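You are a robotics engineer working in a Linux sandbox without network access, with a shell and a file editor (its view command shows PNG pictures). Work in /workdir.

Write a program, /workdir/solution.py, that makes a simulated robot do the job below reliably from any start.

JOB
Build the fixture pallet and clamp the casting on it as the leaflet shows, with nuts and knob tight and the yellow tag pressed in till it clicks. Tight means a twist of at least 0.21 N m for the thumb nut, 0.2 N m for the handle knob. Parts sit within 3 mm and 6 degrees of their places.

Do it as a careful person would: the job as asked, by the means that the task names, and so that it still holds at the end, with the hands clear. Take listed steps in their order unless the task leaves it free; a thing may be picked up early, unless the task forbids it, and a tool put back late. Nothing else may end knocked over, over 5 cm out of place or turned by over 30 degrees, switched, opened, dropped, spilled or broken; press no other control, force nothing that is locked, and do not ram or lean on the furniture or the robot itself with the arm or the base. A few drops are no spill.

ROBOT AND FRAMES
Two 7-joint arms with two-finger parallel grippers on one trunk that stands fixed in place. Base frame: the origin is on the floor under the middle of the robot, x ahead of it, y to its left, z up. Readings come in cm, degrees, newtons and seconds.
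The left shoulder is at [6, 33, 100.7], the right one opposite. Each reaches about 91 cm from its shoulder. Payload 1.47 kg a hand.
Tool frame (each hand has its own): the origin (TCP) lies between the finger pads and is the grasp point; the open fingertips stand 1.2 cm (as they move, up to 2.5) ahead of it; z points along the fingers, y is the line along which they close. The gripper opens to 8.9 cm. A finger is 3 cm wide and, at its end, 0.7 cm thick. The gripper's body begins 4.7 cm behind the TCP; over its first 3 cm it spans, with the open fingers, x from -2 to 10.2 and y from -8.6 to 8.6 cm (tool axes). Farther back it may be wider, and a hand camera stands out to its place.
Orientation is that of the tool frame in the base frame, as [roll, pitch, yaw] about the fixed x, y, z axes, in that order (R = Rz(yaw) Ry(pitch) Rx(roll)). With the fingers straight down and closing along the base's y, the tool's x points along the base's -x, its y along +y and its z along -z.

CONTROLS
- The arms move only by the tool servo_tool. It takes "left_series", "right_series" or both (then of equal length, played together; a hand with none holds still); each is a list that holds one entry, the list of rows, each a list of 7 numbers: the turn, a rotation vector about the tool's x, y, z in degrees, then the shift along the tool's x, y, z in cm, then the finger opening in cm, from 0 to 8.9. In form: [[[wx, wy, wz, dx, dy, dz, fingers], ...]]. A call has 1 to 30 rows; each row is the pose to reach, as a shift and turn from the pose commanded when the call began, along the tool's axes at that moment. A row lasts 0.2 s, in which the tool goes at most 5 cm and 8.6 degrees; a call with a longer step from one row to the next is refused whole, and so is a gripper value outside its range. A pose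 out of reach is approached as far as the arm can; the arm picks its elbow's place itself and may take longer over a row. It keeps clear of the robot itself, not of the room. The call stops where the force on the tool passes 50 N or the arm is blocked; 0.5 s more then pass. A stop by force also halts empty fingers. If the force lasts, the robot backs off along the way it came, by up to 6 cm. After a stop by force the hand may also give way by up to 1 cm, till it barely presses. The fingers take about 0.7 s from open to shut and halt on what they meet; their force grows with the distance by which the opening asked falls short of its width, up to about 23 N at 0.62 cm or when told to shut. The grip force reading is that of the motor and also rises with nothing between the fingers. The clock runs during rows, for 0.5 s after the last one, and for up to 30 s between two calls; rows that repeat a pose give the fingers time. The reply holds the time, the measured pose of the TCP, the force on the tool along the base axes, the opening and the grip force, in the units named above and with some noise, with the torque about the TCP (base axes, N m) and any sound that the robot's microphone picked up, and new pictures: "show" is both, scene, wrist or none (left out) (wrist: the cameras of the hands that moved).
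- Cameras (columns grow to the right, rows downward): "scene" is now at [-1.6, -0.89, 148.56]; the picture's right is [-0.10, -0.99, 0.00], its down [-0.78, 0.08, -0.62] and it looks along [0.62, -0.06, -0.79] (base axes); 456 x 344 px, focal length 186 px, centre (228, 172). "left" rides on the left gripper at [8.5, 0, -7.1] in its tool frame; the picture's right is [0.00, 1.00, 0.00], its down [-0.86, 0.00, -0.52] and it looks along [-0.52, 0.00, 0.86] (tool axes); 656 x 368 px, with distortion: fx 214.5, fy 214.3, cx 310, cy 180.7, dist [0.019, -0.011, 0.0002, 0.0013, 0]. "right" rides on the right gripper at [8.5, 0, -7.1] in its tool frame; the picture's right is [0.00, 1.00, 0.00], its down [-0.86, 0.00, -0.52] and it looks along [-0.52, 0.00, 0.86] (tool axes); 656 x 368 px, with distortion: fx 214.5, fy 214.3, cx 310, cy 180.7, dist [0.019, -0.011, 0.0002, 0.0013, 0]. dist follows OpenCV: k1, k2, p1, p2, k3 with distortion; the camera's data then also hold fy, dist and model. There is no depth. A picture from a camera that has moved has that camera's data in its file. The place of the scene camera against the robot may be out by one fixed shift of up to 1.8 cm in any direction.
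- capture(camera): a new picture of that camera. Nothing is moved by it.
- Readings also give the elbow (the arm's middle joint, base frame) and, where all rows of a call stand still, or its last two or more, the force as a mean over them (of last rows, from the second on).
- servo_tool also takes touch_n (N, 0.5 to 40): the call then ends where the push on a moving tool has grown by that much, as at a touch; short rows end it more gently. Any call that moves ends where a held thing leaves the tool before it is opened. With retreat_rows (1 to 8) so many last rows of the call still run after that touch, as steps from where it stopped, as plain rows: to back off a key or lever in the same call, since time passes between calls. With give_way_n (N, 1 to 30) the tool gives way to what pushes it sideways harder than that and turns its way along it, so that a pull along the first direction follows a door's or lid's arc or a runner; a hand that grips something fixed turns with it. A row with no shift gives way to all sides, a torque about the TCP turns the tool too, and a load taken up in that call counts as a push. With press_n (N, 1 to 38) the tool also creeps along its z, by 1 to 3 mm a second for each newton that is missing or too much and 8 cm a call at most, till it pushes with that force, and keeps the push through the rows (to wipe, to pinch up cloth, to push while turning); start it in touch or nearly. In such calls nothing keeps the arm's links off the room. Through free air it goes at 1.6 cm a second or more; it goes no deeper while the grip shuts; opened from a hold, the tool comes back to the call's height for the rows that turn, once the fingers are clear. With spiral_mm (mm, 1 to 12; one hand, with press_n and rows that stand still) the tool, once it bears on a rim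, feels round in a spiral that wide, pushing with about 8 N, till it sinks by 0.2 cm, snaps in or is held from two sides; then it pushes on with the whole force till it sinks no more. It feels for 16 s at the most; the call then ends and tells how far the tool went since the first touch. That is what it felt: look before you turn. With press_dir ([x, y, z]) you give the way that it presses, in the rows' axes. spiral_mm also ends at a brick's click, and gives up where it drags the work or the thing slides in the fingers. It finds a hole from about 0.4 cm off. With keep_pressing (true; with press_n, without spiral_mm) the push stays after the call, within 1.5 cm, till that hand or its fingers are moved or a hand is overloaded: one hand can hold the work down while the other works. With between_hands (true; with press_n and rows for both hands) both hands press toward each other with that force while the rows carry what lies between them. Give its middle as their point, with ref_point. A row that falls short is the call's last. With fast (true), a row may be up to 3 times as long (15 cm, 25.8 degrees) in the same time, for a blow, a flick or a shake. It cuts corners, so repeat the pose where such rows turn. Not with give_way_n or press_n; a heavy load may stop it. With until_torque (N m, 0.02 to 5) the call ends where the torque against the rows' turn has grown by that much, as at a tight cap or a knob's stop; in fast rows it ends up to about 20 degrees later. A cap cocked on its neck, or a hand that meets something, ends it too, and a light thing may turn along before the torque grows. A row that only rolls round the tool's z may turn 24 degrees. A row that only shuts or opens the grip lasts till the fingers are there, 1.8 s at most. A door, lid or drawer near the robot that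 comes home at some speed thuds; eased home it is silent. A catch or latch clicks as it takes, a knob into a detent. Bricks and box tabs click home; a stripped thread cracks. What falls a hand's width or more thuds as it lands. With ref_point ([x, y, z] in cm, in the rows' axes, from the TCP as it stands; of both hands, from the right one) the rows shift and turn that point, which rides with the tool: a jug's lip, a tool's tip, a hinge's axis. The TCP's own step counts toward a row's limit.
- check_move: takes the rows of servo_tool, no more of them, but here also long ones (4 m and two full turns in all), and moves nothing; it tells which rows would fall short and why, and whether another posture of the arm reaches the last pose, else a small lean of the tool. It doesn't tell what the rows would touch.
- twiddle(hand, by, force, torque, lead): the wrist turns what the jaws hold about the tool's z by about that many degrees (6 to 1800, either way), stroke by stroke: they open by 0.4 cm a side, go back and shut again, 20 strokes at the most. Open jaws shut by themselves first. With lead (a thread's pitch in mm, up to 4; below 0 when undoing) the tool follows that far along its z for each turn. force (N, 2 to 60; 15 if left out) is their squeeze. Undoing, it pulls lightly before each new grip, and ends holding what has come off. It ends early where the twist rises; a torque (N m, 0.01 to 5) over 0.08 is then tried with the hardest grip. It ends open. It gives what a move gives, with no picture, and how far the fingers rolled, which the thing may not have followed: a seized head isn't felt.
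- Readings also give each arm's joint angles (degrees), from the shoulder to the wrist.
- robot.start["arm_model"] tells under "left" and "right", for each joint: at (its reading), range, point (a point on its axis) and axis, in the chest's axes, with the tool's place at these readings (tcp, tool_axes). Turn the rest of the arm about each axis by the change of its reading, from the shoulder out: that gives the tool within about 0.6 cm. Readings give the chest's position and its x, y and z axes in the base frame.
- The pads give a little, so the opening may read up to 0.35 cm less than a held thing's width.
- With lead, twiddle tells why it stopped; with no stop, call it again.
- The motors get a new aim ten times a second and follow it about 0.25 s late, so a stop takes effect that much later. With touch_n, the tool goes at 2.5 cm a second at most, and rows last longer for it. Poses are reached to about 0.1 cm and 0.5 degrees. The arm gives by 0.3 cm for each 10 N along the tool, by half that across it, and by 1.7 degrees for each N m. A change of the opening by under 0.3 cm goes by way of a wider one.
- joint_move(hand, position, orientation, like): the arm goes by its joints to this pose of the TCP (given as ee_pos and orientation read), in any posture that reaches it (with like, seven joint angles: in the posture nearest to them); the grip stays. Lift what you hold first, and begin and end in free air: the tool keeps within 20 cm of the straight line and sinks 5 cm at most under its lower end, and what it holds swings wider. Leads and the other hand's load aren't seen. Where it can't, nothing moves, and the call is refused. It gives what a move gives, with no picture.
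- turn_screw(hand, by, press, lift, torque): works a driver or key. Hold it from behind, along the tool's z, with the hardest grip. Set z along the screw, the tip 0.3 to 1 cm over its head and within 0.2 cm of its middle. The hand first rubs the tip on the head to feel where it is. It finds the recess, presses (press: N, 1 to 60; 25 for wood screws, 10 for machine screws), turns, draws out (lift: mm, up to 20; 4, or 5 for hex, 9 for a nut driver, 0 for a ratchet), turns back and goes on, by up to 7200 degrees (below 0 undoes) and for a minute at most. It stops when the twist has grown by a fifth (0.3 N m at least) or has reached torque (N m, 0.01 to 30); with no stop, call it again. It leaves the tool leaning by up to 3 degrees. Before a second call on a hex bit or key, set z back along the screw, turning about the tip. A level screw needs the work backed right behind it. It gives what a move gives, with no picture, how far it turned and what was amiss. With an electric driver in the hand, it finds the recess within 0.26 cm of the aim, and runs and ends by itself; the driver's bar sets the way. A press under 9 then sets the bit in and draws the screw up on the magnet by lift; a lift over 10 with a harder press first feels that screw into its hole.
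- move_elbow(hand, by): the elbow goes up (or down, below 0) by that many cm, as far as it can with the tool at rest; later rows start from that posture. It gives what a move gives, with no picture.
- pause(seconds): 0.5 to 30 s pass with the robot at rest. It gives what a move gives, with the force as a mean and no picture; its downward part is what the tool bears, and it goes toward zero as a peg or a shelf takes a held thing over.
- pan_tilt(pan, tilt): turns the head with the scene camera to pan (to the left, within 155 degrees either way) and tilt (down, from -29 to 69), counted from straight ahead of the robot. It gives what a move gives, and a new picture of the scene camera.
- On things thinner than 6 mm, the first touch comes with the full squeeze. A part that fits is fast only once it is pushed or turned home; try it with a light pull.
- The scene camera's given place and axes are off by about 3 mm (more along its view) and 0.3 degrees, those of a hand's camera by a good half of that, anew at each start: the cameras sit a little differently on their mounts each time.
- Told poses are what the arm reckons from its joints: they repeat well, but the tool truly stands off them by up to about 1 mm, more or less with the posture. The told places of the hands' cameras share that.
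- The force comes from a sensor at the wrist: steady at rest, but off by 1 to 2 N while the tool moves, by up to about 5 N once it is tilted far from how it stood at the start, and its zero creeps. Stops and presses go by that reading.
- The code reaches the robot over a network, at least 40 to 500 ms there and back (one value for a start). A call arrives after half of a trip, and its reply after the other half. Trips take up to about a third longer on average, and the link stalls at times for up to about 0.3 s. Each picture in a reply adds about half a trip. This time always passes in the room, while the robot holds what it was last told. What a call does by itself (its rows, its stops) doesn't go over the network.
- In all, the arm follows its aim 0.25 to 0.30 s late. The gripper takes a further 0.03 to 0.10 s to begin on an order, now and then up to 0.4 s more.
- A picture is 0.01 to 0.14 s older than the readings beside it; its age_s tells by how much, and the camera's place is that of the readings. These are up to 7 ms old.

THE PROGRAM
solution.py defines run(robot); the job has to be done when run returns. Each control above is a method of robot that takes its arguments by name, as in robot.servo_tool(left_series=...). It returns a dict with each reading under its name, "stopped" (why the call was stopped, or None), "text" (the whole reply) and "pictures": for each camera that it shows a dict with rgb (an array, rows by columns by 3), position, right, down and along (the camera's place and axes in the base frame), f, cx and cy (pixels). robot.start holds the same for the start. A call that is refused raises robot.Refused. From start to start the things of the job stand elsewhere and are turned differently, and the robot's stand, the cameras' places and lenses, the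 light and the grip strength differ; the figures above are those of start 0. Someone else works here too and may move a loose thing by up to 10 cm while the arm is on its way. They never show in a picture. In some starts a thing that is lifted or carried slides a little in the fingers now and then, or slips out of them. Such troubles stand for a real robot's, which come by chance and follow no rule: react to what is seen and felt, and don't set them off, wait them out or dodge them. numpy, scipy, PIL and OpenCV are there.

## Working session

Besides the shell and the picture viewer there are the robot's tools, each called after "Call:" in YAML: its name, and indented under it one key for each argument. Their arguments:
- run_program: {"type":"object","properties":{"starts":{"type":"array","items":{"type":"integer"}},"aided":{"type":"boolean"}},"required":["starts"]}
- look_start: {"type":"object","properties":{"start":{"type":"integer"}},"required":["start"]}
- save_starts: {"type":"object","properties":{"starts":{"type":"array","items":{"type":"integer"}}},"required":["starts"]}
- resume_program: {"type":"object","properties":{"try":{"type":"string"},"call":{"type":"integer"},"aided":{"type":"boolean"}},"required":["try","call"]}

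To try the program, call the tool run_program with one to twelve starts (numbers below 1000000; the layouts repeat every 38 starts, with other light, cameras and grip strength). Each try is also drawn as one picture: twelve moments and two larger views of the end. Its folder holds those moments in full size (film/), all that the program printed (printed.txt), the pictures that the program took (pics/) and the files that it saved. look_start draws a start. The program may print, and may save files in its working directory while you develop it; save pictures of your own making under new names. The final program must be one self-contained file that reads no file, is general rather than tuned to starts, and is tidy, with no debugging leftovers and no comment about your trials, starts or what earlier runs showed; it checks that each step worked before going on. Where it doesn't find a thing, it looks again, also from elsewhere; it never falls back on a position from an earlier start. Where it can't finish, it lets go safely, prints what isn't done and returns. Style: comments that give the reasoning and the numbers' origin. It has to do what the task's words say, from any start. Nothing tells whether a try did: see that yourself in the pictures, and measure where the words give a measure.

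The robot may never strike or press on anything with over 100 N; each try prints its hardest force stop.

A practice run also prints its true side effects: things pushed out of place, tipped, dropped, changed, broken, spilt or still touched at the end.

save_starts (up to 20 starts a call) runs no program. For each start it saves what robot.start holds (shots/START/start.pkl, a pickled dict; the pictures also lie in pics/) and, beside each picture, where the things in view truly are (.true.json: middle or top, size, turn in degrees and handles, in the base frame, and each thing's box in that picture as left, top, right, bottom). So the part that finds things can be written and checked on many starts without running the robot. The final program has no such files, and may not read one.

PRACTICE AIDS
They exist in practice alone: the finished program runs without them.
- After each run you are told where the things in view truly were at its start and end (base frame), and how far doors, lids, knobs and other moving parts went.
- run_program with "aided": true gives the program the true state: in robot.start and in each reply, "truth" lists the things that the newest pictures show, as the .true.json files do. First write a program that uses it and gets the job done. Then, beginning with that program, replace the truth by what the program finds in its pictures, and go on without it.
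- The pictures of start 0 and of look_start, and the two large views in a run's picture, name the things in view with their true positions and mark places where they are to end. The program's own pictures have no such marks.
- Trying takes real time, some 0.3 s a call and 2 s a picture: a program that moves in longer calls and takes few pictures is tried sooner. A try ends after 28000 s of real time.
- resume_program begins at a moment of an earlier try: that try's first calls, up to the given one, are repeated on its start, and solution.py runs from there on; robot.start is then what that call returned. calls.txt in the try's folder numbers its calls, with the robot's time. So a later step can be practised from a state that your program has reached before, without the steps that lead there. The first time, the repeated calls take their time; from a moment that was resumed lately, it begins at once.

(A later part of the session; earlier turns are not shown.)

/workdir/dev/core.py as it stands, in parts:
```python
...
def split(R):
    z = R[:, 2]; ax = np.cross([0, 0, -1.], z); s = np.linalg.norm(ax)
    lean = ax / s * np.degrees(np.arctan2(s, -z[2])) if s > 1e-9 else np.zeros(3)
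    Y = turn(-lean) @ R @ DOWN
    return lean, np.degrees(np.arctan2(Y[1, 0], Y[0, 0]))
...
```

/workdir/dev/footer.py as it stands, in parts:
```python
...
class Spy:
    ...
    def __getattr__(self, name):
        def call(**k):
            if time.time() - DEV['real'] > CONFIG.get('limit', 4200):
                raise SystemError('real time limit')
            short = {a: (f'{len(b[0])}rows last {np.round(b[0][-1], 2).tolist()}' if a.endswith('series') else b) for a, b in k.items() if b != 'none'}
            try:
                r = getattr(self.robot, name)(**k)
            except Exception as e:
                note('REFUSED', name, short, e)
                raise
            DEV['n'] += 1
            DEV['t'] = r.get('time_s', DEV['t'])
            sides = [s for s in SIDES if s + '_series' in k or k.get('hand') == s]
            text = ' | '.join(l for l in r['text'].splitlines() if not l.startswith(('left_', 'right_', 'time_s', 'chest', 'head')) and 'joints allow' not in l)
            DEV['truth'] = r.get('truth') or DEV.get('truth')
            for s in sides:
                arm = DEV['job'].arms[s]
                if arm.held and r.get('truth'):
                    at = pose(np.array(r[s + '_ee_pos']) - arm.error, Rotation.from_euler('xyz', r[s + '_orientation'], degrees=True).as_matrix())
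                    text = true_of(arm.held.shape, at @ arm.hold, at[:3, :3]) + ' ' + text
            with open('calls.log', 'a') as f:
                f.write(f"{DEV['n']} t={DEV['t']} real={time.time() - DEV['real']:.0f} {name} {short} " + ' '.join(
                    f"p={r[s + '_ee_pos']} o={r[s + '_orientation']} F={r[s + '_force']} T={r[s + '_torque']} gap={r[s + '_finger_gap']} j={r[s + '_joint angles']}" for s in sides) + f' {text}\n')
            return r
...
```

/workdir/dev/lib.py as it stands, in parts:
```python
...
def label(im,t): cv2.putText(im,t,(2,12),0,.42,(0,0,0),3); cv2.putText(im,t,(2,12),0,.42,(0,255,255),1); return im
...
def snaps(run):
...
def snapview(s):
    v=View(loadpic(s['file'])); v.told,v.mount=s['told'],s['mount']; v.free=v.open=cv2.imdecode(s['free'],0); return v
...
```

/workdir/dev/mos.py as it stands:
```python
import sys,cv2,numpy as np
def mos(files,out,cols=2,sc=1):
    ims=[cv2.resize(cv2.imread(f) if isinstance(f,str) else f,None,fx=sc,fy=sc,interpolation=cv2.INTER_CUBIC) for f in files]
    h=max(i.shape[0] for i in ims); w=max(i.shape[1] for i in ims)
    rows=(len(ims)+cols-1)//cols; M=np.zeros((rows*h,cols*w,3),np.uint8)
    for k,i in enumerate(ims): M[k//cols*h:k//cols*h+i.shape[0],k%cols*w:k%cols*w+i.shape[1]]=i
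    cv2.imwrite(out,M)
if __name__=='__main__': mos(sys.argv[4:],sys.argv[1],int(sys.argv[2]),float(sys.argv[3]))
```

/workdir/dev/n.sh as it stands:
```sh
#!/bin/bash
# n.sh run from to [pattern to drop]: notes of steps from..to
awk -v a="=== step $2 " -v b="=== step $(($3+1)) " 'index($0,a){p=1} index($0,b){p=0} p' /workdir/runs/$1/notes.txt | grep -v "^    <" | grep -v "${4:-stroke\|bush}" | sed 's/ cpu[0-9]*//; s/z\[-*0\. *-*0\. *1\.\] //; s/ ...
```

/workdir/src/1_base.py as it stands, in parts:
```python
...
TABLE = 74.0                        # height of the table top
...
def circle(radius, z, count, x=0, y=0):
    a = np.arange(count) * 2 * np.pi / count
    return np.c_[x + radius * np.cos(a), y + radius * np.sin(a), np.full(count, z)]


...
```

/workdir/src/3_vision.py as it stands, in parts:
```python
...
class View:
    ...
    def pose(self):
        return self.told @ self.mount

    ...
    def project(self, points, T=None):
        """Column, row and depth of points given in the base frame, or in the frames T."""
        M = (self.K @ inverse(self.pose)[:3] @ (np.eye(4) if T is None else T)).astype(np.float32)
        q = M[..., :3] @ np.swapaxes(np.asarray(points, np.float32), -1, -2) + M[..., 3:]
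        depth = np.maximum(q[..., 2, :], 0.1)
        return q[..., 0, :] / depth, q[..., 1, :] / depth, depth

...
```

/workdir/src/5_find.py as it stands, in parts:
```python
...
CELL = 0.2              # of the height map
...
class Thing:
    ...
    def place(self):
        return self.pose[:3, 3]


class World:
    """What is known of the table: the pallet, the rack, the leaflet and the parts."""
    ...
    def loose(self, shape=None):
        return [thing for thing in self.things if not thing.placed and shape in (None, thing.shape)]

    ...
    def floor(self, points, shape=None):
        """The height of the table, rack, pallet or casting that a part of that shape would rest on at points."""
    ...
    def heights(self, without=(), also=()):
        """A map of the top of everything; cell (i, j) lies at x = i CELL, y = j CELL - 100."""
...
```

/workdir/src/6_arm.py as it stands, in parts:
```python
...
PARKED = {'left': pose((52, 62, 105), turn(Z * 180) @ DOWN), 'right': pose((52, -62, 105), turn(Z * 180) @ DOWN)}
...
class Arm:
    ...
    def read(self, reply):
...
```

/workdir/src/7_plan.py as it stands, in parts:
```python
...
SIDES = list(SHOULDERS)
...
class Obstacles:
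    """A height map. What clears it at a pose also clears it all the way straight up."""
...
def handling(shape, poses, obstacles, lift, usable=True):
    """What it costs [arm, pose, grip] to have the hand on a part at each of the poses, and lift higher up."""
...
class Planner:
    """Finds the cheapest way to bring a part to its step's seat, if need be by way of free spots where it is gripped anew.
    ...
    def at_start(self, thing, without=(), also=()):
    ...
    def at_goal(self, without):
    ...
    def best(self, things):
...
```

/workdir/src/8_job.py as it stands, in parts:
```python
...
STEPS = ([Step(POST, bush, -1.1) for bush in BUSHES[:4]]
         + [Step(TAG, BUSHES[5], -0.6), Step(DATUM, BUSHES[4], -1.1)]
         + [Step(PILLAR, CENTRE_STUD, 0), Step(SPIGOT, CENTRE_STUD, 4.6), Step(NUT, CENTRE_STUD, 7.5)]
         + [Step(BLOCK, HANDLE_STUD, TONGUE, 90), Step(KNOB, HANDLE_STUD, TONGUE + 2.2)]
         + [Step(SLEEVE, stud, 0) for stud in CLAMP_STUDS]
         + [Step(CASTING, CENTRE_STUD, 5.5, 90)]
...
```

```bash
cd /workdir; grep -H "left the tool" runs/019*/calls.log | sed 's/ j=\[[^]]*\]//; s/runs.019_//; s/calls.log//' | cut -c1-330; python dev/s.py 019 | sed 's/<[0-9]*:seek[^>]*>//g; s/<\([0-9]*\):MISHAP the [a-z ]* slipped from the fingers>/<\1 drop>/g; s/MISHAP //g; s/there is no way to grip the [a-z ]*/NOWAY/g; s/  */ /g; s/survey again[^>]*/SURVEY/g' | cut -c1-3800
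```

```text
start1/:491 t=1248.8 real=1605 servo_tool {'left_series': '30rows last [-0.13, 0.45, -174.06, -36.44, 2.08, -15.06, 0.0]', 'show': 'wrist'} p=[46.15, -14.24, 91.74] o=[-179.8, 0.0, -104.7] F=[0.9, -0.6, 0.8] T=[0.08, 0.09, 0.01] gap=0.0  heard: thud | stopped in row 11 (left hand): the held thing left the tool; the commanded pos
start13/:93 t=305.3 real=385 servo_tool {'right_series': '27rows last [0.6, -0.27, -117.7, -9.45, 21.38, -2.19, 0.0]', 'show': 'wrist'} p=[53.84, -20.7, 83.64] o=[-179.9, 0.0, -0.2] F=[0.3, -0.3, -1.3] T=[0.04, 0.07, 0.01] gap=0.0  stopped in row 26 (right hand): the held thing left the tool; the commanded pose is now the measur
start9/:652 t=2398.9 real=2773 servo_tool {'left_series': '29rows last [-17.38, 1.79, -10.21, -10.32, 35.83, -9.35, 0.0]', 'show': 'wrist'} p=[62.0, 29.44, 98.16] o=[168.6, -1.1, 14.0] F=[-0.2, -0.7, 0.1] T=[0.05, -0.07, 0.01] gap=0.0  stopped in row 20 (left hand): the held thing left the tool; the commanded pose is now the mea
start9/:669 t=2442.7 real=2822 servo_tool {'left_series': '2rows last [0.0, 0.0, -0.0, 0.01, 0.52, -1.46, 0.0]'} p=[60.0, 15.41, 95.85] o=[160.5, -0.7, 18.6] F=[-0.8, 0.3, -0.3] T=[-0.05, -0.12, 0.04] gap=0.0  stopped in row 2 (left hand): the held thing left the tool; the commanded pose is now the measured one
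## 019_start1
0post@12 48s/50 Gp | 1post@26 61s/81 G <34 drop> Gp | 2post@53 77s/80 G <61 drop> 2Gp | 3post@84 179s/208 U <87:drag inf inf inf> <87:NOWAY> <91:drag inf inf inf> <91:NOWAY> <95:drag inf inf inf> <95:NOWAY> <110:SURVEY> <121:SURVEY> 2G <132 drop> | 4tag@136 56s/57 UG <145 drop> Gp | 5ball@165 100s/98 2G <173 drop> 2GGp | 6pill@207 56s/60 G <215:the centre pillar slipped from the finger> Gp | 7spig@232 52s/60 G <240:the locating spigot slipped from the fing> Gp | 8nut@258 68s/97 G <265 drop> Gpt | 9bloc@291 62s/91 G <299 drop> G SLIDE pS | 10knob@320 137s/225 G <328 drop> G2GpSt | 11slee@372 71s/83 <375:notice <thumb nut [ 61.1 -44.59 74.8 ] z[0. 0.> G <381 drop> Gp | 12slee@400 96s/148 2G <410 drop> 2GpS | 13cast@434 38s/43 Gp | 14fing@450 212s/288 2 <452:drag inf inf inf> <452:NOWAY> G <464 drop> GG <491 drop> <508:SURVEY> Gp | 15fing@523 72s/102 <523:drag inf inf inf> <523:NOWAY> <527:drag inf inf inf> <527:NOWAY> <531:drag inf inf inf> <531:NOWAY> <546:SURVEY> <546:drag inf inf inf> <546:NOWAY> | 16wash@550 56s/72 G <559 drop> Gp | 17wash@577 90s/106 <577:drag inf <clamp washer [ 45.24 -27.93 75.85] z[> <577:NOWAY> <581:drag inf <clamp washer [ 45.24 -27.93 75.85] z[> <581:NOWAY> <585:drag inf <clamp washer [ 45.24 -27.93 75.85] z[> <585:NOWAY> <600:SURVEY> U <602:drag inf <clamp washer [ 45.23 -27.89 75.85] z[> <602:NOWAY> | 18nut@606 67s/103 G <614 drop> Gpt | 19nut@641 123s/202 G <649 drop> UG2Gpt
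## 019_start13
0post@11 59s/55 U2Gp | 1post@27 61s/77 G <36 drop> Gp | 2post@54 377s/413 G <62 drop> <81:SURVEY> U2G <93 drop> 2 <103:aside <centre pillar [ 69.51 -17.04 77.9 ] z[0.> G <120:the fingers met something on the way to t> <135:SURVEY> <135:aside <thumb nut [ 62.61 -18.11 76.4 ] z[0. 0. > G2 <154:notice <datum ball [ 61.04 -39.06 77.2 ] z[0. 0> Gp | 3post@166 265s/333 <166:drag 1.80 <rest post [ 67.07 -13.05 75.05] z[1.> 2G <186 drop> <194:drag 2.79 <rest post [62.23 -9.37 75.05] z[ 0.98> 2 <208:notice <tag [ 60.64 -12.78 74.85] z[0. 0. 1.] y> <209:notice <tag [ 60.64 -12.78 74.85] z[0. 0. 1.] y> <212:the fingers met something on the way to t> 2 <218:notice <tag [ 60.64 -12.78 74.85] z[0. 0. 1.] y> <219:notice <tag [ 60.64 -12.78 74.85] z[0. 0. 1.] y> G2 <236:notice <tag [ 60.64 -12.78 74.85] z[0. 0. 1.] y> <237:notice <tag [ 60.64 -12.78 74.85] z[0. 0. 1.] y> Gp | 4tag@249 330s/469 U2 > > <268:SURVEY> <268:no tag is to be seen> <283:SURVEY> <283:no tag is to be seen> <298:SURVEY> <298:no tag is to be seen> <313:SURVEY> <324:SURVEY> <324:no tag is to be seen> | 5ball@328 109s/137 UG <336:the fingers did not close well on the dat> G <345:the fingers did not close well on the dat> G <354:the fingers did not close well on the dat> <369:SURVEY> <369:drag inf inf inf> <369:NOWAY> | 6pill@373 58s/84 G <382:the centre pillar slipped from the finger> Gp | 7spig@400 267s/370 G <408:the locating spigot slipped from the fing> <427:SURVEY> G <434:the fingers did not close well on the loc> G <444:the fingers did not close well on the loc> <459:SURVEY> U2 > > <478:SURVEY> <478:no locating spigot is to be seen> | 8nut@482 84s/106 G <491 drop> > GpSt | 9bloc@520 102s/135 G <528 drop> <535:drag inf inf inf> <535:NOWAY> <539:drag inf inf inf> <539:NOWAY> <554:SURVEY> <554:drag inf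 inf inf> <554:NOWAY> | 10knob@558 197s/285 G <567 drop> <585:SURVEY> G2GpSt | 11slee@623 86s/91 G <633 drop> Gp | 12slee@653 76s/83 G <662 drop> 2Gp | 13cast@683 38s/39 Gp | 14fing@699 165s/222 G <706 drop> > > <727:SURVEY> GGpS | 15fing@756 18s/25 <763:CRASH Traceback (most recent call last):> 
## 019_start19
0post@11 54s/49 Gp | 1post@24 94s/107 G <32 drop> Gp | 2post@56 255s/277 G <64 drop> <82:SURVEY> U2 <87:drag 1.37 <rest post [65.47 4.58 75.05] z[1. > 2G2Gp | 3post@126 90s/93 <126:drag inf inf inf> <126:NOWAY> <130:drag inf inf inf> <130:NOWAY> <134:drag inf inf inf> <134:NOWAY> <149:SURVEY> U <151:drag inf inf inf> <151:NOWAY> | 4tag@155 397s/512 2G <165 drop> > > <183:SURVEY> <194:SURVEY> <194:no tag is to be seen> <209:SURVEY> <209:no tag is to be seen> <224:SURVEY> <235:SURVEY> <235:no tag is to be seen> | 5ball@239 558s/627 U222222222 <260:the datum ball does not hold still in the> 222222222 <282:the datum ball does not hold still in the> 222222222 <304:the datum ball does not hold still in the> <319:SURVEY> 222222222 <338:the datum ball does not hold still in the> | 6pill@342 106s/124 G <349:the fingers did not close well on the cen> 2 G <365:the centre pillar slipped from the finger> Gp | 7spig@383 65s/74 G <392:the locating spigot slipped from the fing> Gp | 8nut@410 97s/119 G <418 drop> GpSt | 9bloc@446 114s/126 G <455 drop> <462:drag inf inf inf> <462:NOWAY> <466:drag inf inf inf> <466:NOWAY> <481:SURVEY> <481:drag inf inf inf> <481:NOWAY> | 10knob@485 288s/349 G <494 drop> > <512:SURVEY> 2 > > <531:SURVEY> <531:drag inf inf inf> <531:NOWAY> <535:drag inf inf inf> <535:NOWAY> <550:SURVEY> <550:drag inf inf inf> <550:NOWAY> | 11slee@554 77s/70 G <563 drop> Gp | 12slee@582 73s/69 G <591 drop> Gp | 13cast@611 43s/40 Gp | 14fing@628 110s/108 G <635 drop> GGp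 | 15fing@669 98s/103 <669:drag 4.06 <clamp finger [49.12 7.93 74.67] z[ 0> G <687 drop> Gp | 16wash@705 56s/66 G <713 drop> Gp <730:CRASH Traceback (most recent call last):> 
## 019_start9
0post@12 52s/46 Gp | 1post@25 68s/87 G <33 drop> <40:notice <thumb nut [54.8 -7.87 74.8 ] z[0. 0. 1.> Gp | 2post@52 89s/83 G <61 drop> 2G SLIDE p | 3post@83 311s/335 2 <85:notice <thumb nut [74.29 -6.64 74.8 ] z[0. 0. 1.> G <92 drop> > <111:SURVEY> <111:aside <thumb nut [76.32 -5.03 74.8 ] z[0. 0. 1.]> <111:drag 3.01 <rest post [71.78 -4.82 75.05] z[ 0.87> > <134:SURVEY> <134:drag inf inf inf> <134:NOWAY> UU <142:drag inf inf inf> <142:NOWAY> <157:SURVEY> <157:drag inf inf inf> <157:NOWAY> | 4tag@161 175s/210 G <170 drop> G <190:drag inf inf inf> <190:NOWAY> U <196:drag inf inf inf> <196:NOWAY> <211:SURVEY> <211:drag inf inf inf> <211:NOWAY> | 5ball@215 431s/492 <215:aside <rest post [83.66 11.5 77.3 ] z[0. 0. 1.]> 2 > <234:SURVEY> <234:notice <datum ball [82.13 10.22 76.7 ] z[0. 0. 1> <234:drag inf inf inf> <234:NOWAY> 222222222 <259:the datum ball does not hold still in the> 2 <265:drag inf inf inf> 2G <275 drop> <293:SURVEY> U <295:drag inf <datum ball [84.29 6.06 74.9 ] z[0.04 > <295:NOWAY> | 6pill@299 144s/150 2G <312:the centre pillar slipped from the finger> 2GpS | 7spig@339 70s/88 G <348:the locating spigot slipped from the fing> Gp | 8nut@367 78s/129 G <376 drop> Gpt | 9bloc@403 68s/89 G <412 drop> Gp | 10knob@432 655s/769 G <440 drop> > <458:SURVEY> <458:drag 14.37 <handle knob [91.79 30.12 75.35] z[ 0> <481:SURVEY> <481:drag 13.75 <handle knob [91.66 30.05 75.35] z[ 0> > <505:SURVEY> <505:drag 13.85 <handle knob [91.93 30.23 75.35] z[ 0> > <528:SURVEY> <528:drag 21.23 <handle knob [92.91 30.69 75.35] z[ 0> <528:NOWAY> U <534:drag 21.23 <handle knob [92.91 30.69 75.35] z[ 0>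 <534:NOWAY> <549:SURVEY> <549:drag 13.98 <handle knob [92.12 30.29 75.35] z[ 0> > <572:SURVEY> <572:drag 21.54 <handle knob [93.17 30.76 75.35] z[ 0> <572:NOWAY> | 11slee@576 117s/99 2GG <599 drop> Gp | 12slee@618 74s/87 G <626 drop> Gp | 13cast@644 231s/263 G <652 drop> G <668:the casting is not seen well in the hand> > > <686:SURVEY> U <699:SURVEY> <699:no casting is to be seen> <700:CRASH Traceback (most recent call last):> 
```

```bash
cd /workdir; dev/n.sh 019_start1 14 15 | cut -c1-200 | head -50; grep -A22 "survey \[" runs/019_start1/notes.txt | cut -c1-120 | head -24; cd dev; python t12.py 1
```

```text
[450 1136s] === step 14 finger real 1465
[450 1136s] plan <finger [ 36.06 -18.61 74.9 ] z[-1. -0.06 0 ] yaw 94 m0.64> left cost 5.7 True lean 30->60 w 4.8 hold [ 0.7 0 2.5] goal [66.56 7.99 86.59]
[451 1144s] snap96 finger look 0.86 was 0.64 [0.01 0.07 0 ] TRUE[ 0.03 -0.17 0 ] tilt 90/90 yaw 1
[452 1150s] second look <finger [ 36.02 -18.55 74.9 ] z[1. 0.06 0 ] yaw -87 m0.78>
[452 1150s] snap97 finger second 0.78 TRUE[ 0.08 -0.15 0 ] tilt 90/90 yaw 1
[452 1150s] snap98 finger second 0.78 TRUE[ 0.08 -0.15 0 ] tilt 90/90 yaw 1
[452 1150s] plan <finger [ 36.02 -18.55 74.9 ] z[1. 0.06 0 ] yaw -87 m0.78> left cost inf 
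[452 1150s] drag inf inf inf
[452 1150s] MISHAP there is no way to grip the finger
[456 1156s] plan <finger [ 71.59 -11.93 74.5 ] yaw 59 m0.33> right cost 7.2 False lean 15->15 w 1.8 hold [-1. 0 2.2] goal [ 41.88 -19.06 76.1 ]
[458 1170s] snap99 finger look 0.79 was 0.33 [ 0.26 -0.35 0 ] TRUE[ 0.05 -0.02 0 ] tilt 0/0 yaw -1
[458 1170s] plan <finger [ 71.85 -12.28 74.5 ] yaw 46 m0.33> right cost 6.8 False lean 15->15 w 1.8 hold [-1. 0 2.2] goal [ 41.88 -19.06 76.1 ]
[461 1179s] gripped 1.8 [ 0 -0.09 -0.02] [-0.22 0.1 0.07]
[464 1184s] DROP finger [ 66.35 -13.49 89.37] 0.0
[464 1184s] MISHAP the finger slipped from the fingers
[469 1191s] seek <finger [ 68.93 -13.26 74.7 ] z[0.06 0.36 0.93] yaw -9 m0.60 lean>
[470 1196s] sought <finger [ 69.02 -13.22 74.5 ] yaw -9 m0.68>
[470 1196s] snap100 finger sought 0.68 TRUE[ 0.08 -0.08 0 ] tilt 0/0 yaw 0
[470 1196s] snap101 finger sought 0.68 TRUE[ 0.08 -0.08 0 ] tilt 0/0 yaw 0
[470 1196s] FOUND <finger [ 69.02 -13.22 74.5 ] yaw -9 m0.68> truth [([69.1, -13.3, 74.5], 0), ([36.1, -18.7, 74.9], 90)]
[470 1196s] plan <finger [ 69.02 -13.22 74.5 ] yaw -9 m0.68> right cost 6.7 False lean 15->15 w 4.8 hold [ 1. 0 1.98] goal [ 41.88 -19.06 76.1 ]
[471 1205s] snap102 finger look 0.64 was 0.68 [ 0.02 -0.01 0 ] TRUE[ 0.06 -0.07 0 ] tilt 0/0 yaw 0
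[471 1205s] plan <finger [ 69.04 -13.23 74.5 ] yaw -9 m0.68> right cost 6.3 False lean 15->15 w 4.8 hold [ 1. 0 1.98] goal [ 41.88 -19.06 76.1 ]
[475 1214s] gripped 4.81 [0.09 0.03 0.03] [ 0.07 -0.2 0.26]
[477 1220s] snap103 finger hold 0.63 other 0.64 [ 0.41 0 -0.17] 4 px 4 TRUE[ 0.05 -0.06 0 ] tilt 0/0 yaw 0
[482 1229s] plan <finger [ 41.92 -19.06 76.1 ] yaw 45 m0.68> left cost 2.4 True lean 0->0 w 1.8 hold [0 0 2.2] goal [66.56 7.99 86.59]
[484 1238s] snap104 finger look 0.82 was 0.68 [-0.11 0 0 ] TRUE[ 0.08 -0.04 0 ] tilt 0/0 yaw 1
[484 1238s] plan <finger [ 41.82 -19.06 76.1 ] yaw 44 m0.68> left cost 1.7 True lean 0->0 w 1.8 hold [0 0 2.2] goal [66.56 7.99 86.59]
[489 1245s] gripped 1.8 [ 0.08 0.02 -0.03] [0.3 0.1 0.06]
[491 1249s] MISHAP the finger slipped from the fingers
[496 1255s] seek <finger [ 42.59 -19.65 76.1 ] yaw 47 m0.77>
[497 1261s] sought <finger [ 42.63 -19.61 76.1 ] yaw 47 m0.83>
[497 1261s] snap105 finger sought 0.83 TRUE[ 0.07 -0.09 0 ] tilt 0/0 yaw 0
[497 1261s] snap106 finger sought 0.83 TRUE[ 0.07 -0.09 0 ] tilt 0/0 yaw 0
[497 1261s] FOUND <finger [ 42.63 -19.61 76.1 ] yaw 47 m0.83> truth [([42.7, -19.7, 76.1], 0), ([36.1, -18.7, 74.9], 90)]
[508 1296s] survey again rack (array([ 53.96, -28.44, 74.79]), np.float64(0.02711125869778971)) leaflet [87.75 0.41 87.76]
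[508 1296s] plan <finger [ 42.67 -19.65 76.1 ] yaw 47 m0.75> left cost 2.2 True lean 0->0 w 1.8 hold [ 0 0 2.2] goal [66.56 7.99 86.59]
[510 1322s] snap107 finger look 0.84 was 0.75 [-0.01 0.05 0 ] TRUE[ 0.04 -0.09 0 ] tilt 0/0 yaw 1
[510 1322s] plan <finger [ 42.66 -19.61 76.1 ] yaw 46 m0.75> left cost 1.7 True lean 0->0 w 1.8 hold [ 0 0 2.2] goal [66.56 7.99 86.59]
[514 1328s] gripped 1.8 [0.06 0.04 0.06] [0.1 0.1 0 ]
[517 1337s] snap108 finger hold 0.69 other 0.59 [ 0.17 0 -0.11] 2 px 3 TRUE[0.12 0.04 0.03] tilt 0/0 yaw -0
[520 1344s] insert left 0.02 of 2.65 [-0.01 -0.09] [-1.7 -3.3 1. ]
[523 1348s] snap109 finger seated 0.75 [ 0.02 0.07 -0.11] 0.2 felt True TRUE[ 0.02 -0.15 0.12] tilt 0/0 yaw 0
[523 1348s] === step 15 finger real 1753
[523 1348s] plan <finger [ 36.07 -18.61 74.9 ] z[-1. -0.06 0 ] yaw 94 m0.64> left cost inf 
[523 1348s] drag inf inf inf
[523 1348s] MISHAP there is no way to grip the finger
[527 1355s] plan <finger [ 36.07 -18.61 74.9 ] z[-1. -0.06 0 ] yaw 94 m0.64> left cost inf 
[527 1355s] drag inf inf inf
[527 1355s] MISHAP there is no way to grip the finger
[12 35s cpu15] survey [57.93  1.11 77.19] 0.08 {'left': array([ 0.03, -0.02, -0.01]), 'right': array([-0.03,  0.02, -0.0
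    <rest post [ 47.73 -48.08  77.3 ] z[0. 0. 1.] yaw 0 m0.76>
    <rest post [ 58.43 -24.98  77.8 ] z[0. 0. 1.] yaw 0 m0.72>
    <rest post [ 77.24 -37.28  77.3 ] z[0. 0. 1.] yaw 0 m0.66>
    <rest post [ 75.59 -17.5   77.3 ] z[0. 0. 1.] yaw 0 m0.51>
    <thumb nut [55.61 15.49 74.8 ] z[0. 0. 1.] yaw 0 m0.82>
    <thumb nut [ 46.36 -31.24  76.4 ] z[0. 0. 1.] yaw 0 m0.82>
    <thumb nut [ 61.27 -45.59  74.8 ] z[0. 0. 1.] yaw 0 m0.76>
    <clamp sleeve [ 65.97 -31.91  80.05] z[0. 0. 1.] yaw 0 m0.84>
    <clamp finger [ 71.87 -12.2   74.5 ] z[0. 0. 1.] yaw 57 m0.74>
    <clamp washer [ 42.47 -38.92  76.65] z[0. 0. 1.] yaw 0 m0.94>
    <clamp sleeve [ 65.98 -38.9   80.05] z[0. 0. 1.] yaw 0 m0.73>
    <clamp finger [ 36.05 -18.6   74.9 ] z[-1.   -0.06  0.  ] yaw -87 m0.64>
    <clamp washer [ 42.46 -31.92  76.65] z[0. 0. 1.] yaw 0 m0.90>
    <tag [ 60.12 -51.88  74.85] z[0. 0. 1.] yaw 0 m0.76>
    <datum ball [ 42.92 -11.14  76.7 ] z[0. 0. 1.] yaw 0 m0.69>
    <centre pillar [ 50.66 -16.63  77.9 ] z[0. 0. 1.] yaw 0 m0.98>
    <locating spigot [43.86 18.48 75.45] z[0. 0. 1.] yaw 0 m0.88>
    <handle block [46.73 28.51 75.1 ] z[0. 0. 1.] yaw 8 m0.85>
    <handle knob [48.48 38.4  75.55] z[0. 0. 1.] yaw 0 m0.58>
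    <casting [66.57 39.03 75.7 ] z[0. 0. 1.] yaw -15 m1.07>
[12 35s cpu15] === step 0 rest post real 84
[12 35s cpu17] plan <rest post [ 58.43 -24.98  77.8 ] z[0. 0. 1.] yaw 0 m0.72> right cost 0.6 final True lean 15->15 w 2
1 58,1: fing:l4.6[30,60] hops 0 14s
```

```bash
cd /workdir; dev/n.sh 019_start19 5 5 | cut -c1-200 | head -24; cat dev/lib.py dev/t27.py
```

```text
[239 930s] === step 5 datum ball real 1126
[241 937s] unwound left [-33.5 13.4 1.5 86.5 -0.3 80.4 -32.2]
[241 937s] plan <datum ball [81.2 19.7 76.7] yaw 0 m0.63> left cost 8.2 False lean 30->30 w 1.8 hold [-0.07 0 0.66] goal [48.38 -8.66 78.3 ]
[243 949s] snap36 datum ball look -0.06 was 0.63 [ 0.03 0 0 ] TRUE[-0.03 0.1 0 ] tilt 0/0
[244 954s] second look <datum ball [81.2 19.74 76.7 ] yaw 0 m0.42>
[244 954s] snap37 datum ball second 0.42 TRUE[0 0.06 0 ] tilt 0/0
[244 954s] snap38 datum ball second 0.42 TRUE[0 0.06 0 ] tilt 0/0
[244 954s] plan <datum ball [81.2 19.74 76.7 ] yaw 0 m0.42> left cost 8.2 False lean 30->30 w 1.8 hold [-0.07 0 0.66] goal [48.38 -8.66 78.3 ]
[245 962s] snap39 datum ball look -0.03 was 0.42 [-0.33 -0.2 0 ] TRUE[0.32 0.27 0 ] tilt 0/0
[246 967s] second look <datum ball [81.2 19.71 76.7 ] yaw 0 m0.42>
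[246 967s] snap40 datum ball second 0.42 TRUE[0 0.09 0 ] tilt 0/0
[246 967s] snap41 datum ball second 0.42 TRUE[0 0.09 0 ] tilt 0/0
[246 967s] plan <datum ball [81.2 19.71 76.7 ] yaw 0 m0.42> left cost 8.2 False lean 30->30 w 1.8 hold [-0.07 0 0.66] goal [48.38 -8.66 78.3 ]
[247 975s] snap42 datum ball look -0.04 was 0.42 [-0.28 -0.18 0 ] TRUE[0.27 0.27 0 ] tilt 0/0
[248 980s] second look <datum ball [81.21 19.76 76.7 ] yaw 0 m0.41>
[248 980s] snap43 datum ball second 0.41 TRUE[-0.01 0.04 0 ] tilt 0/0
[248 980s] snap44 datum ball second 0.41 TRUE[-0.01 0.04 0 ] tilt 0/0
[248 980s] plan <datum ball [81.21 19.76 76.7 ] yaw 0 m0.41> left cost 8.2 False lean 30->30 w 1.8 hold [-0.07 0 0.66] goal [48.38 -8.66 78.3 ]
[249 988s] snap45 datum ball look -0.05 was 0.41 [ 0.01 -0.07 0 ] TRUE[-0.02 0.11 0 ] tilt 0/0
[250 993s] second look <datum ball [81.22 19.7 76.7 ] yaw 0 m0.43>
[250 993s] snap46 datum ball second 0.43 TRUE[-0.02 0.1 0 ] tilt 0/0
[250 993s] snap47 datum ball second 0.43 TRUE[-0.02 0.1 0 ] tilt 0/0
[250 993s] plan <datum ball [81.22 19.7 76.7 ] yaw 0 m0.43> left cost 8.2 False lean 30->30 w 1.8 hold [-0.07 0 0.66] goal [48.38 -8.66 78.3 ]
[251 1001s] snap48 datum ball look -0.06 was 0.43 [-0.02 -0.06 0 ] TRUE[0.01 0.15 0 ] tilt 0/0
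import glob, json, pickle, sys, time, os
sys.path.insert(0,'/workdir/dev')
for f in sorted(glob.glob('/workdir/src/[0-9]*.py')): exec(compile(open(f).read(), f, 'exec'))
from mos import mos
np.set_printoptions(precision=2, suppress=True, linewidth=200)
def loadpic(path):
    d=json.load(open(path.replace('.png','.json'))); d['rgb']=cv2.imread(path)[:,:,::-1].copy(); return d
def draw(shape,T,view,half=None,size=240,col=(255,0,255),gamma=.8):
    u,v,d=view.project(T[None,:3,3]); half=half or (shape.radius*1.35+.3)*view.K[0,0]/d[0]
    s=size/2/half; A=np.array([[s,0,size/2-s*u[0]],[0,s,size/2-s*v[0]]])
    im=cv2.warpAffine(view.rgb[:,:,::-1],A,(size,size),flags=cv2.INTER_CUBIC); im=(255*(im/255.)**gamma).astype(np.uint8)
    if col:
        TT,E=shape.facing(T[None],view.eye); E=shape.outlines[E]; u,v,_=view.project(E[...,:3],TT); vis=np.abs(E[...,3:]).sum(-1)
        for a,b,w in zip(u[0],v[0],vis[0]):
            if w: cv2.circle(im,(int((a*s+A[0,2])*16),int((b*s+A[1,2])*16)),16,col,-1,cv2.LINE_AA,4)
    return im
def label(im,t): cv2.putText(im,t,(2,12),0,.42,(0,0,0),3); cv2.putText(im,t,(2,12),0,.42,(0,255,255),1); return im
RUNS=sorted(glob.glob('/workdir/runs/011_*')+glob.glob('/workdir/runs/008_*')+glob.glob('/workdir/runs/01[56]_*'),key=lambda r:int(r.split('start')[1]))
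def survey_data(run):
    views={s:[View(loadpic(f),opening=8.9) for f in sorted(glob.glob(f'{run}/pics/*_{s}.png'))[1:]] for s in ('left','right')}
    scene=View(loadpic(sorted(glob.glob(f'{run}/pics/*_scene.png'))[-1]))
    truth=pickle.load(open(f'{run}/truth.pkl','rb')) if os.path.exists(f'{run}/truth.pkl') else []
    truth=[dict(t,name=t['name'].replace('data ','')) for t in truth if 'pallet' not in t['name']]
    return views,scene,truth
def calibrated(run):
    views,scene,truth=survey_data(run); f=f'{run}/cal.pkl'
    if not os.path.exists(f):
        P,err,n=calibrate(views,rough_pallet(scene)); pickle.dump((P,err,{s:views[s][0].mount for s in views}),open(f,'wb'))
    P,err,m=pickle.load(open(f,'rb'))
    for s in views:
        for v in views[s]: v.mount=m[s]
    return views,scene,truth,P,err
KINDS={s.name:s for s in (POST,TAG,DATUM,PILLAR,SPIGOT,NUT,BLOCK,KNOB,SLEEVE,CASTING,FINGER,WASHER)}
def best_views(views,p,n=4):
    vs=[v for v in views if v.sees(p)[0]]
    return sorted(vs,key=lambda v:np.linalg.norm(v.eye-p))[:n]
def plane_pic(views,T,w,h,s):
    """median picture of the rectangle +-w/2 (x, rows) by +-h/2 (y, columns) in frame T"""
    a=-(np.arange(int(w*s))+.5)/s+w/2; b=-(np.arange(int(h*s))+.5)/s+h/2
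    P=apply(T,grid(a,b,[0])); st=[]
    for v in views:
        u,w_,d=v.project(P); u=u.reshape(len(a),-1); w_=w_.reshape(len(a),-1)
        im=sample(v.rgb,u,w_).astype(np.float32); ok=(sample(v.free*255,u,w_)>250)&(d.reshape(len(a),-1)>3); im[~ok]=np.nan; st.append(im)
    import warnings; warnings.simplefilter('ignore')
    return np.nan_to_num(np.nanmedian(st,0))[:,:,::-1].astype(np.uint8).copy()
def ticks(im,w,h,s,st=5):
    for x in np.arange(-100,100,st):
        r=int((w/2-x)*s); c=int((h/2-x)*s)
        cv2.line(im,(0,r),(im.shape[1],r),(0,200,0)); cv2.putText(im,str(x),(0,r-1),0,.4,(255,0,255))
        cv2.line(im,(c,0),(c,im.shape[0]),(0,200,0)); cv2.putText(im,str(x),(c,10),0,.4,(255,0,255))
    return im
def snaps(run):
    run=run if run.startswith('/') else '/workdir/runs/'+run
    js=[(f,json.load(open(f))) for f in sorted(glob.glob(run+'/pics/*.json')) if 'true' not in f and 'scene' not in f]
    P=np.array([d['position'] for f,d in js]); A=np.array([d['along'] for f,d in js]); out=[]
    with open(run+'/snaps.pkl','rb') as f:
        while True:
            try: s=pickle.load(f)
            except EOFError: break
            s['run']=run; s['shape']=KINDS[s['shape']]
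            e=np.linalg.norm(P-s['told'][:3,3]-0*P,axis=1)*0+np.linalg.norm(A-s['told'][:3,2],axis=1)*100
            side=np.array(['left' in f for f,_ in js]); st=pickle.load(open(sorted(glob.glob(run+'/state*.pkl'))[0],'rb'))['arms']
            err=np.where(side[:,None],st['left'][1],st['right'][1])
            e=e+np.linalg.norm(P-err-s['told'][:3,3],axis=1)
            s['file']=js[e.argmin()][0].replace('.json','.png'); s['side']='left' if side[e.argmin()] else 'right'; out.append(s)
    return out
def snapview(s):
    v=View(loadpic(s['file'])); v.told,v.mount=s['told'],s['mount']; v.free=v.open=cv2.imdecode(s['free'],0); return v
def draw2(shape,Ts,view,size=320,gamma=.7,margin=.5):
    T=Ts[0]; u,v,d=view.project(T[None,:3,3]); half=(shape.radius*1.15+margin)*view.K[0,0]/d[0]
    s=size/2/half; A=np.array([[s,0,size/2-s*u[0]],[0,s,size/2-s*v[0]]])
    im=cv2.warpAffine(view.rgb[:,:,::-1],A,(size,size),flags=cv2.INTER_CUBIC); im=(255*(im/255.)**gamma).astype(np.uint8)
    for T,col in zip(Ts,((0,255,0),(255,0,255),(255,255,0))):
        if T is None: continue
        TT,E=shape.facing(T[None],view.eye); E=shape.outlines[E]; u,v,_=view.project(E[...,:3],TT); vis=np.abs(E[...,3:]).sum(-1)
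        for a,b,w in zip(u[0],v[0],vis[0]):
            if w: cv2.circle(im,(int((a*s+A[0,2])*16),int((b*s+A[1,2])*16)),14,col,-1,cv2.LINE_AA,4)
    return im
"""crops of a place in a run's pictures: run:x,y,z:from:to"""
from lib import *
def views_of(run,a,b):
    st=pickle.load(open(sorted(glob.glob(f'/workdir/runs/{run}/state*.pkl'))[0],'rb')); out=[]
    for f in sorted(glob.glob(f'/workdir/runs/{run}/pics/*.png')):
        k,s=os.path.basename(f)[:-4].split('_')
        if s!='scene' and a<=int(k)<=b:
            v=View(loadpic(f),st['arms'][s][0],8.9); v.told[:3,3]-=st['arms'][s][1]; v.name=k+s[0]; out.append(v)
    return out
if __name__=='__main__':
    ims=[]
    for a in sys.argv[1:]:
        run,c,i,j=a.split(':'); c=np.array([float(x) for x in c.split(',')])
        for v in views_of(run,int(i),int(j)):
            if v.sees(c)[0] and np.linalg.norm(v.eye-c)<42: ims.append(label(draw(NUT,pose(c),v,size=160,col=None),f'{v.name} {np.linalg.norm(v.eye-c):.0f} {angle(v.eye-c,Z):.0f}'))
    mos(ims,'/tmp/v.png',9)
```

```bash
cd /workdir/dev; cat > t30.py <<'EOF'
"""whole pictures of snaps: run:k,k"""
from lib import *
ims=[]
for a in sys.argv[1:]:
    run,ks=a.split(':'); S=snaps(run)
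    for k in ks.split(','):
        s=S[int(k)]; v=snapview(s); im=v.rgb[:,:,::-1].copy(); im[v.open==0]=im[v.open==0]*0.7+(0,0,60)
        u,w,_=v.project(s['T'][None,:3,3]); cv2.circle(im,(int(u[0]),int(w[0])),20,(0,255,0),1)
        ims.append(label(im,f"{run[9:]}:{k} {s['text'][:34]}"))
mos(ims,'/tmp/v.png',min(2,len(ims)))
EOF
python t30.py 019_start19:36,38
```

```text
(no output)
```

View /tmp/v.png

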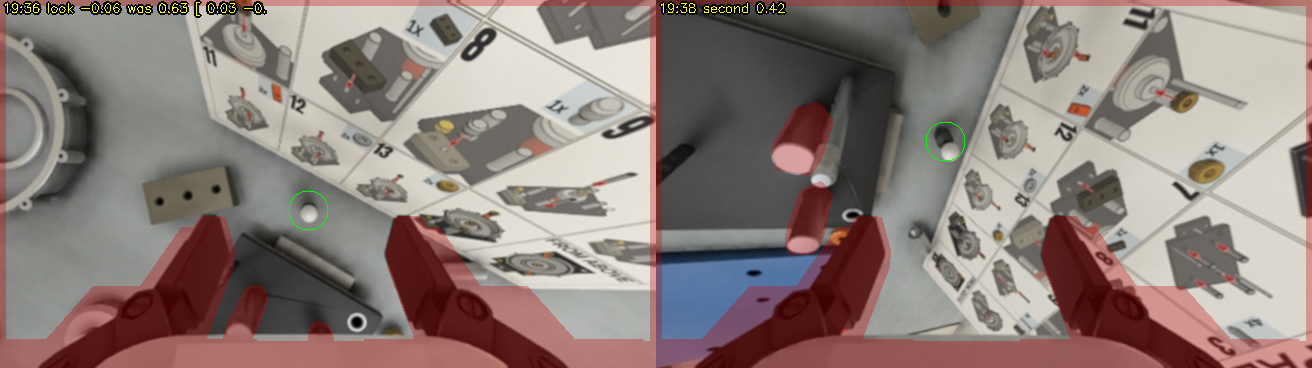

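```bash
cd /workdir/dev; cat > t31.py <<'EOF'
"""planner diagnosis from a saved state: run:state:step:x,y"""
from lib import *
def note(*a): pass
class A: pass
def load(run,n):
    st=pickle.load(open(f'/workdir/runs/{run}/state{int(n):02d}.pkl','rb')); W=World(st['pallet']); W.rack,W.leaflet=st['rack'],st['leaflet']
    for t,d in zip(W.things,st['things']): vars(t).update(d)
    arms={s:A() for s in SIDES}
    for s in SIDES: arms[s].at=PARKED[s]; arms[s].side=s
    return W,arms
def topview(W,c,half=16,s=12,marks=()):
    H=W.heights(); i,j=int(c[0]/CELL),int((c[1]+100)/CELL); k=int(half/CELL)
    im=cv2.applyColorMap(np.uint8(np.clip((H[i-k:i+k,j-k:j+k][::-1,::-1]-TABLE)/12,0,1)**.6*255),cv2.COLORMAP_TURBO)
    return cv2.resize(im,(2*half*s,2*half*s),interpolation=cv2.INTER_NEAREST)
if __name__=='__main__':
    ims=[]
    for a in sys.argv[1:]:
        run,n,k,c=a.split(':'); W,arms=load(run,n); st=STEPS[int(k)]; c=np.array(eval(c))
        th=min((t for t in W.loose(st.shape) if t.pose is not None),key=lambda t:np.linalg.norm(t.place[:2]-c))
        pl=Planner(W,arms,st.shape,st); starts,table=pl.at_start(th)
        free=Obstacles(np.full_like(W.heights(),W.floor(th.place))); t2=handling(st.shape,starts,free,12)+pl.grip_costs
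        p=pl.best([th])
        print(a,th.shape.name,th.place,th.pose[:3,2],'start',table.min((1,2)),np.isfinite(table).sum(),'in the open',t2.min((1,2)),'best',p.cost,'goal',pl.at_goal([th])[1].min((1,2)))
        ims.append(label(topview(W,th.place,s=10),a[9:]))
    mos(ims,'/tmp/v.png',4)
EOF
python t31.py 019_start1:4:3:71,0 019_start1:16:15:36,-18 019_start1:18:17:45,-28 019_start9:4:3:70,-4 019_start9:5:4:41,-4 019_start9:6:5:84,6 019_start13:6:5:68,-9 019_start13:10:9:67,47 019_start19:4:3:83,2 019_start19:10:9:72,30
```

```text
Traceback (most recent call last):
  File "/workdir/dev/t31.py", line 19, in <module>
    th=min((t for t in W.loose(st.shape) if t.pose is not None),key=lambda t:np.linalg.norm(t.place[:2]-c))
ValueError: min() iterable argument is empty
```

View /tmp/v.png

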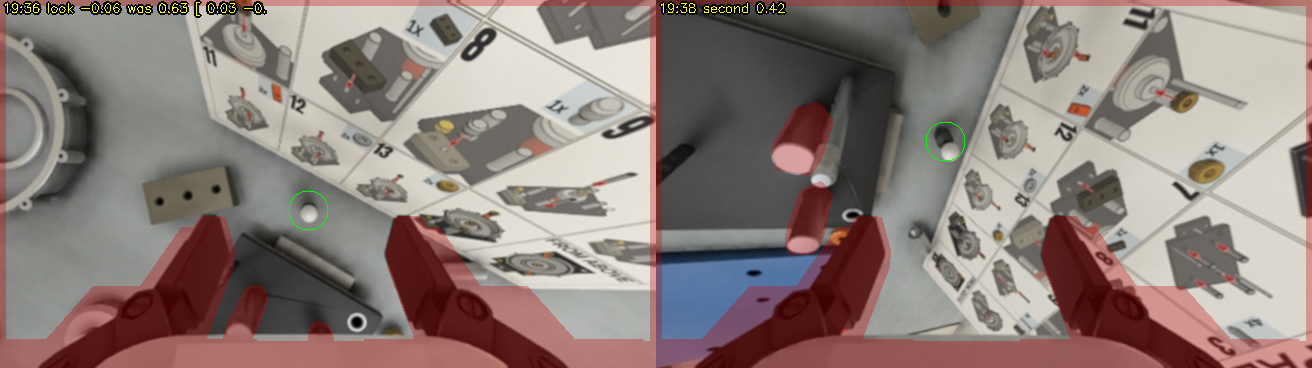

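```bash
cd /workdir/dev; python - <<'EOF'
s=open('t31.py').read()
s=s.replace("key=lambda t:np.linalg.norm(t.place[:2]-c))\n","key=lambda t:np.linalg.norm(t.place[:2]-c),default=None)\n        if th is None: print(a,'none'); continue\n")
open('t31.py','w').write(s)
EOF
python t31.py 019_start1:16:15:36,-18 019_start1:18:17:45,-28 019_start9:4:3:70,-4 019_start9:5:4:41,-4 019_start9:6:5:84,6 019_start13:6:5:68,-9 019_start13:10:9:67,47 019_start19:4:3:83,2 019_start19:10:9:72,30
```

```text
019_start1:16:15:36,-18 clamp finger [ 36.07 -18.6   74.9 ] [-1.   -0.06  0.  ] start [0.49 0.98] 565 in the open [0.   0.36] best inf goal [0.4 0.4]
019_start1:18:17:45,-28 clamp washer [ 45.23 -27.89  75.85] [0. 0. 1.] start [inf inf] 0 in the open [inf inf] best inf goal [0.4 0.4]
019_start9:4:3:70,-4 rest post [47.16  7.81 77.95] [-0.01 -1.    0.  ] start [inf inf] 0 in the open [0.19 0.19] best inf goal [0. 0.]
019_start9:5:4:41,-4 tag [ 47.49 -12.24  76.8 ] [ 0.71 -0.71  0.  ] start [0.54 0.5 ] 495 in the open [0.   0.03] best inf goal [0.4  0.64]
019_start9:6:5:84,6 datum ball [84.29  6.06 74.9 ] [0.04 1.   0.  ] start [inf inf] 0 in the open [inf inf] best inf goal [ inf 1.48]
019_start13:6:5:68,-9 datum ball [77.31  4.63 78.41] [-0.19  0.97  0.18] start [inf inf] 0 in the open [2.39  inf] best inf goal [ inf 1.88]
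019_start13:10:9:67,47 handle block [67.37 47.71 76.4 ] [ 0.78 -0.63  0.  ] start [inf inf] 0 in the open [inf inf] best inf goal [0.53 0.53]
019_start19:4:3:83,2 rest post [83.21  1.81 75.05] [ 0.51 -0.86  0.  ] start [inf inf] 0 in the open [3.42  inf] best inf goal [0.   0.95]
019_start19:10:9:72,30 handle block [72.46 30.15 76.4 ] [0.83 0.56 0.  ] start [inf inf] 0 in the open [inf inf] best inf goal [0.53 0.54]
```

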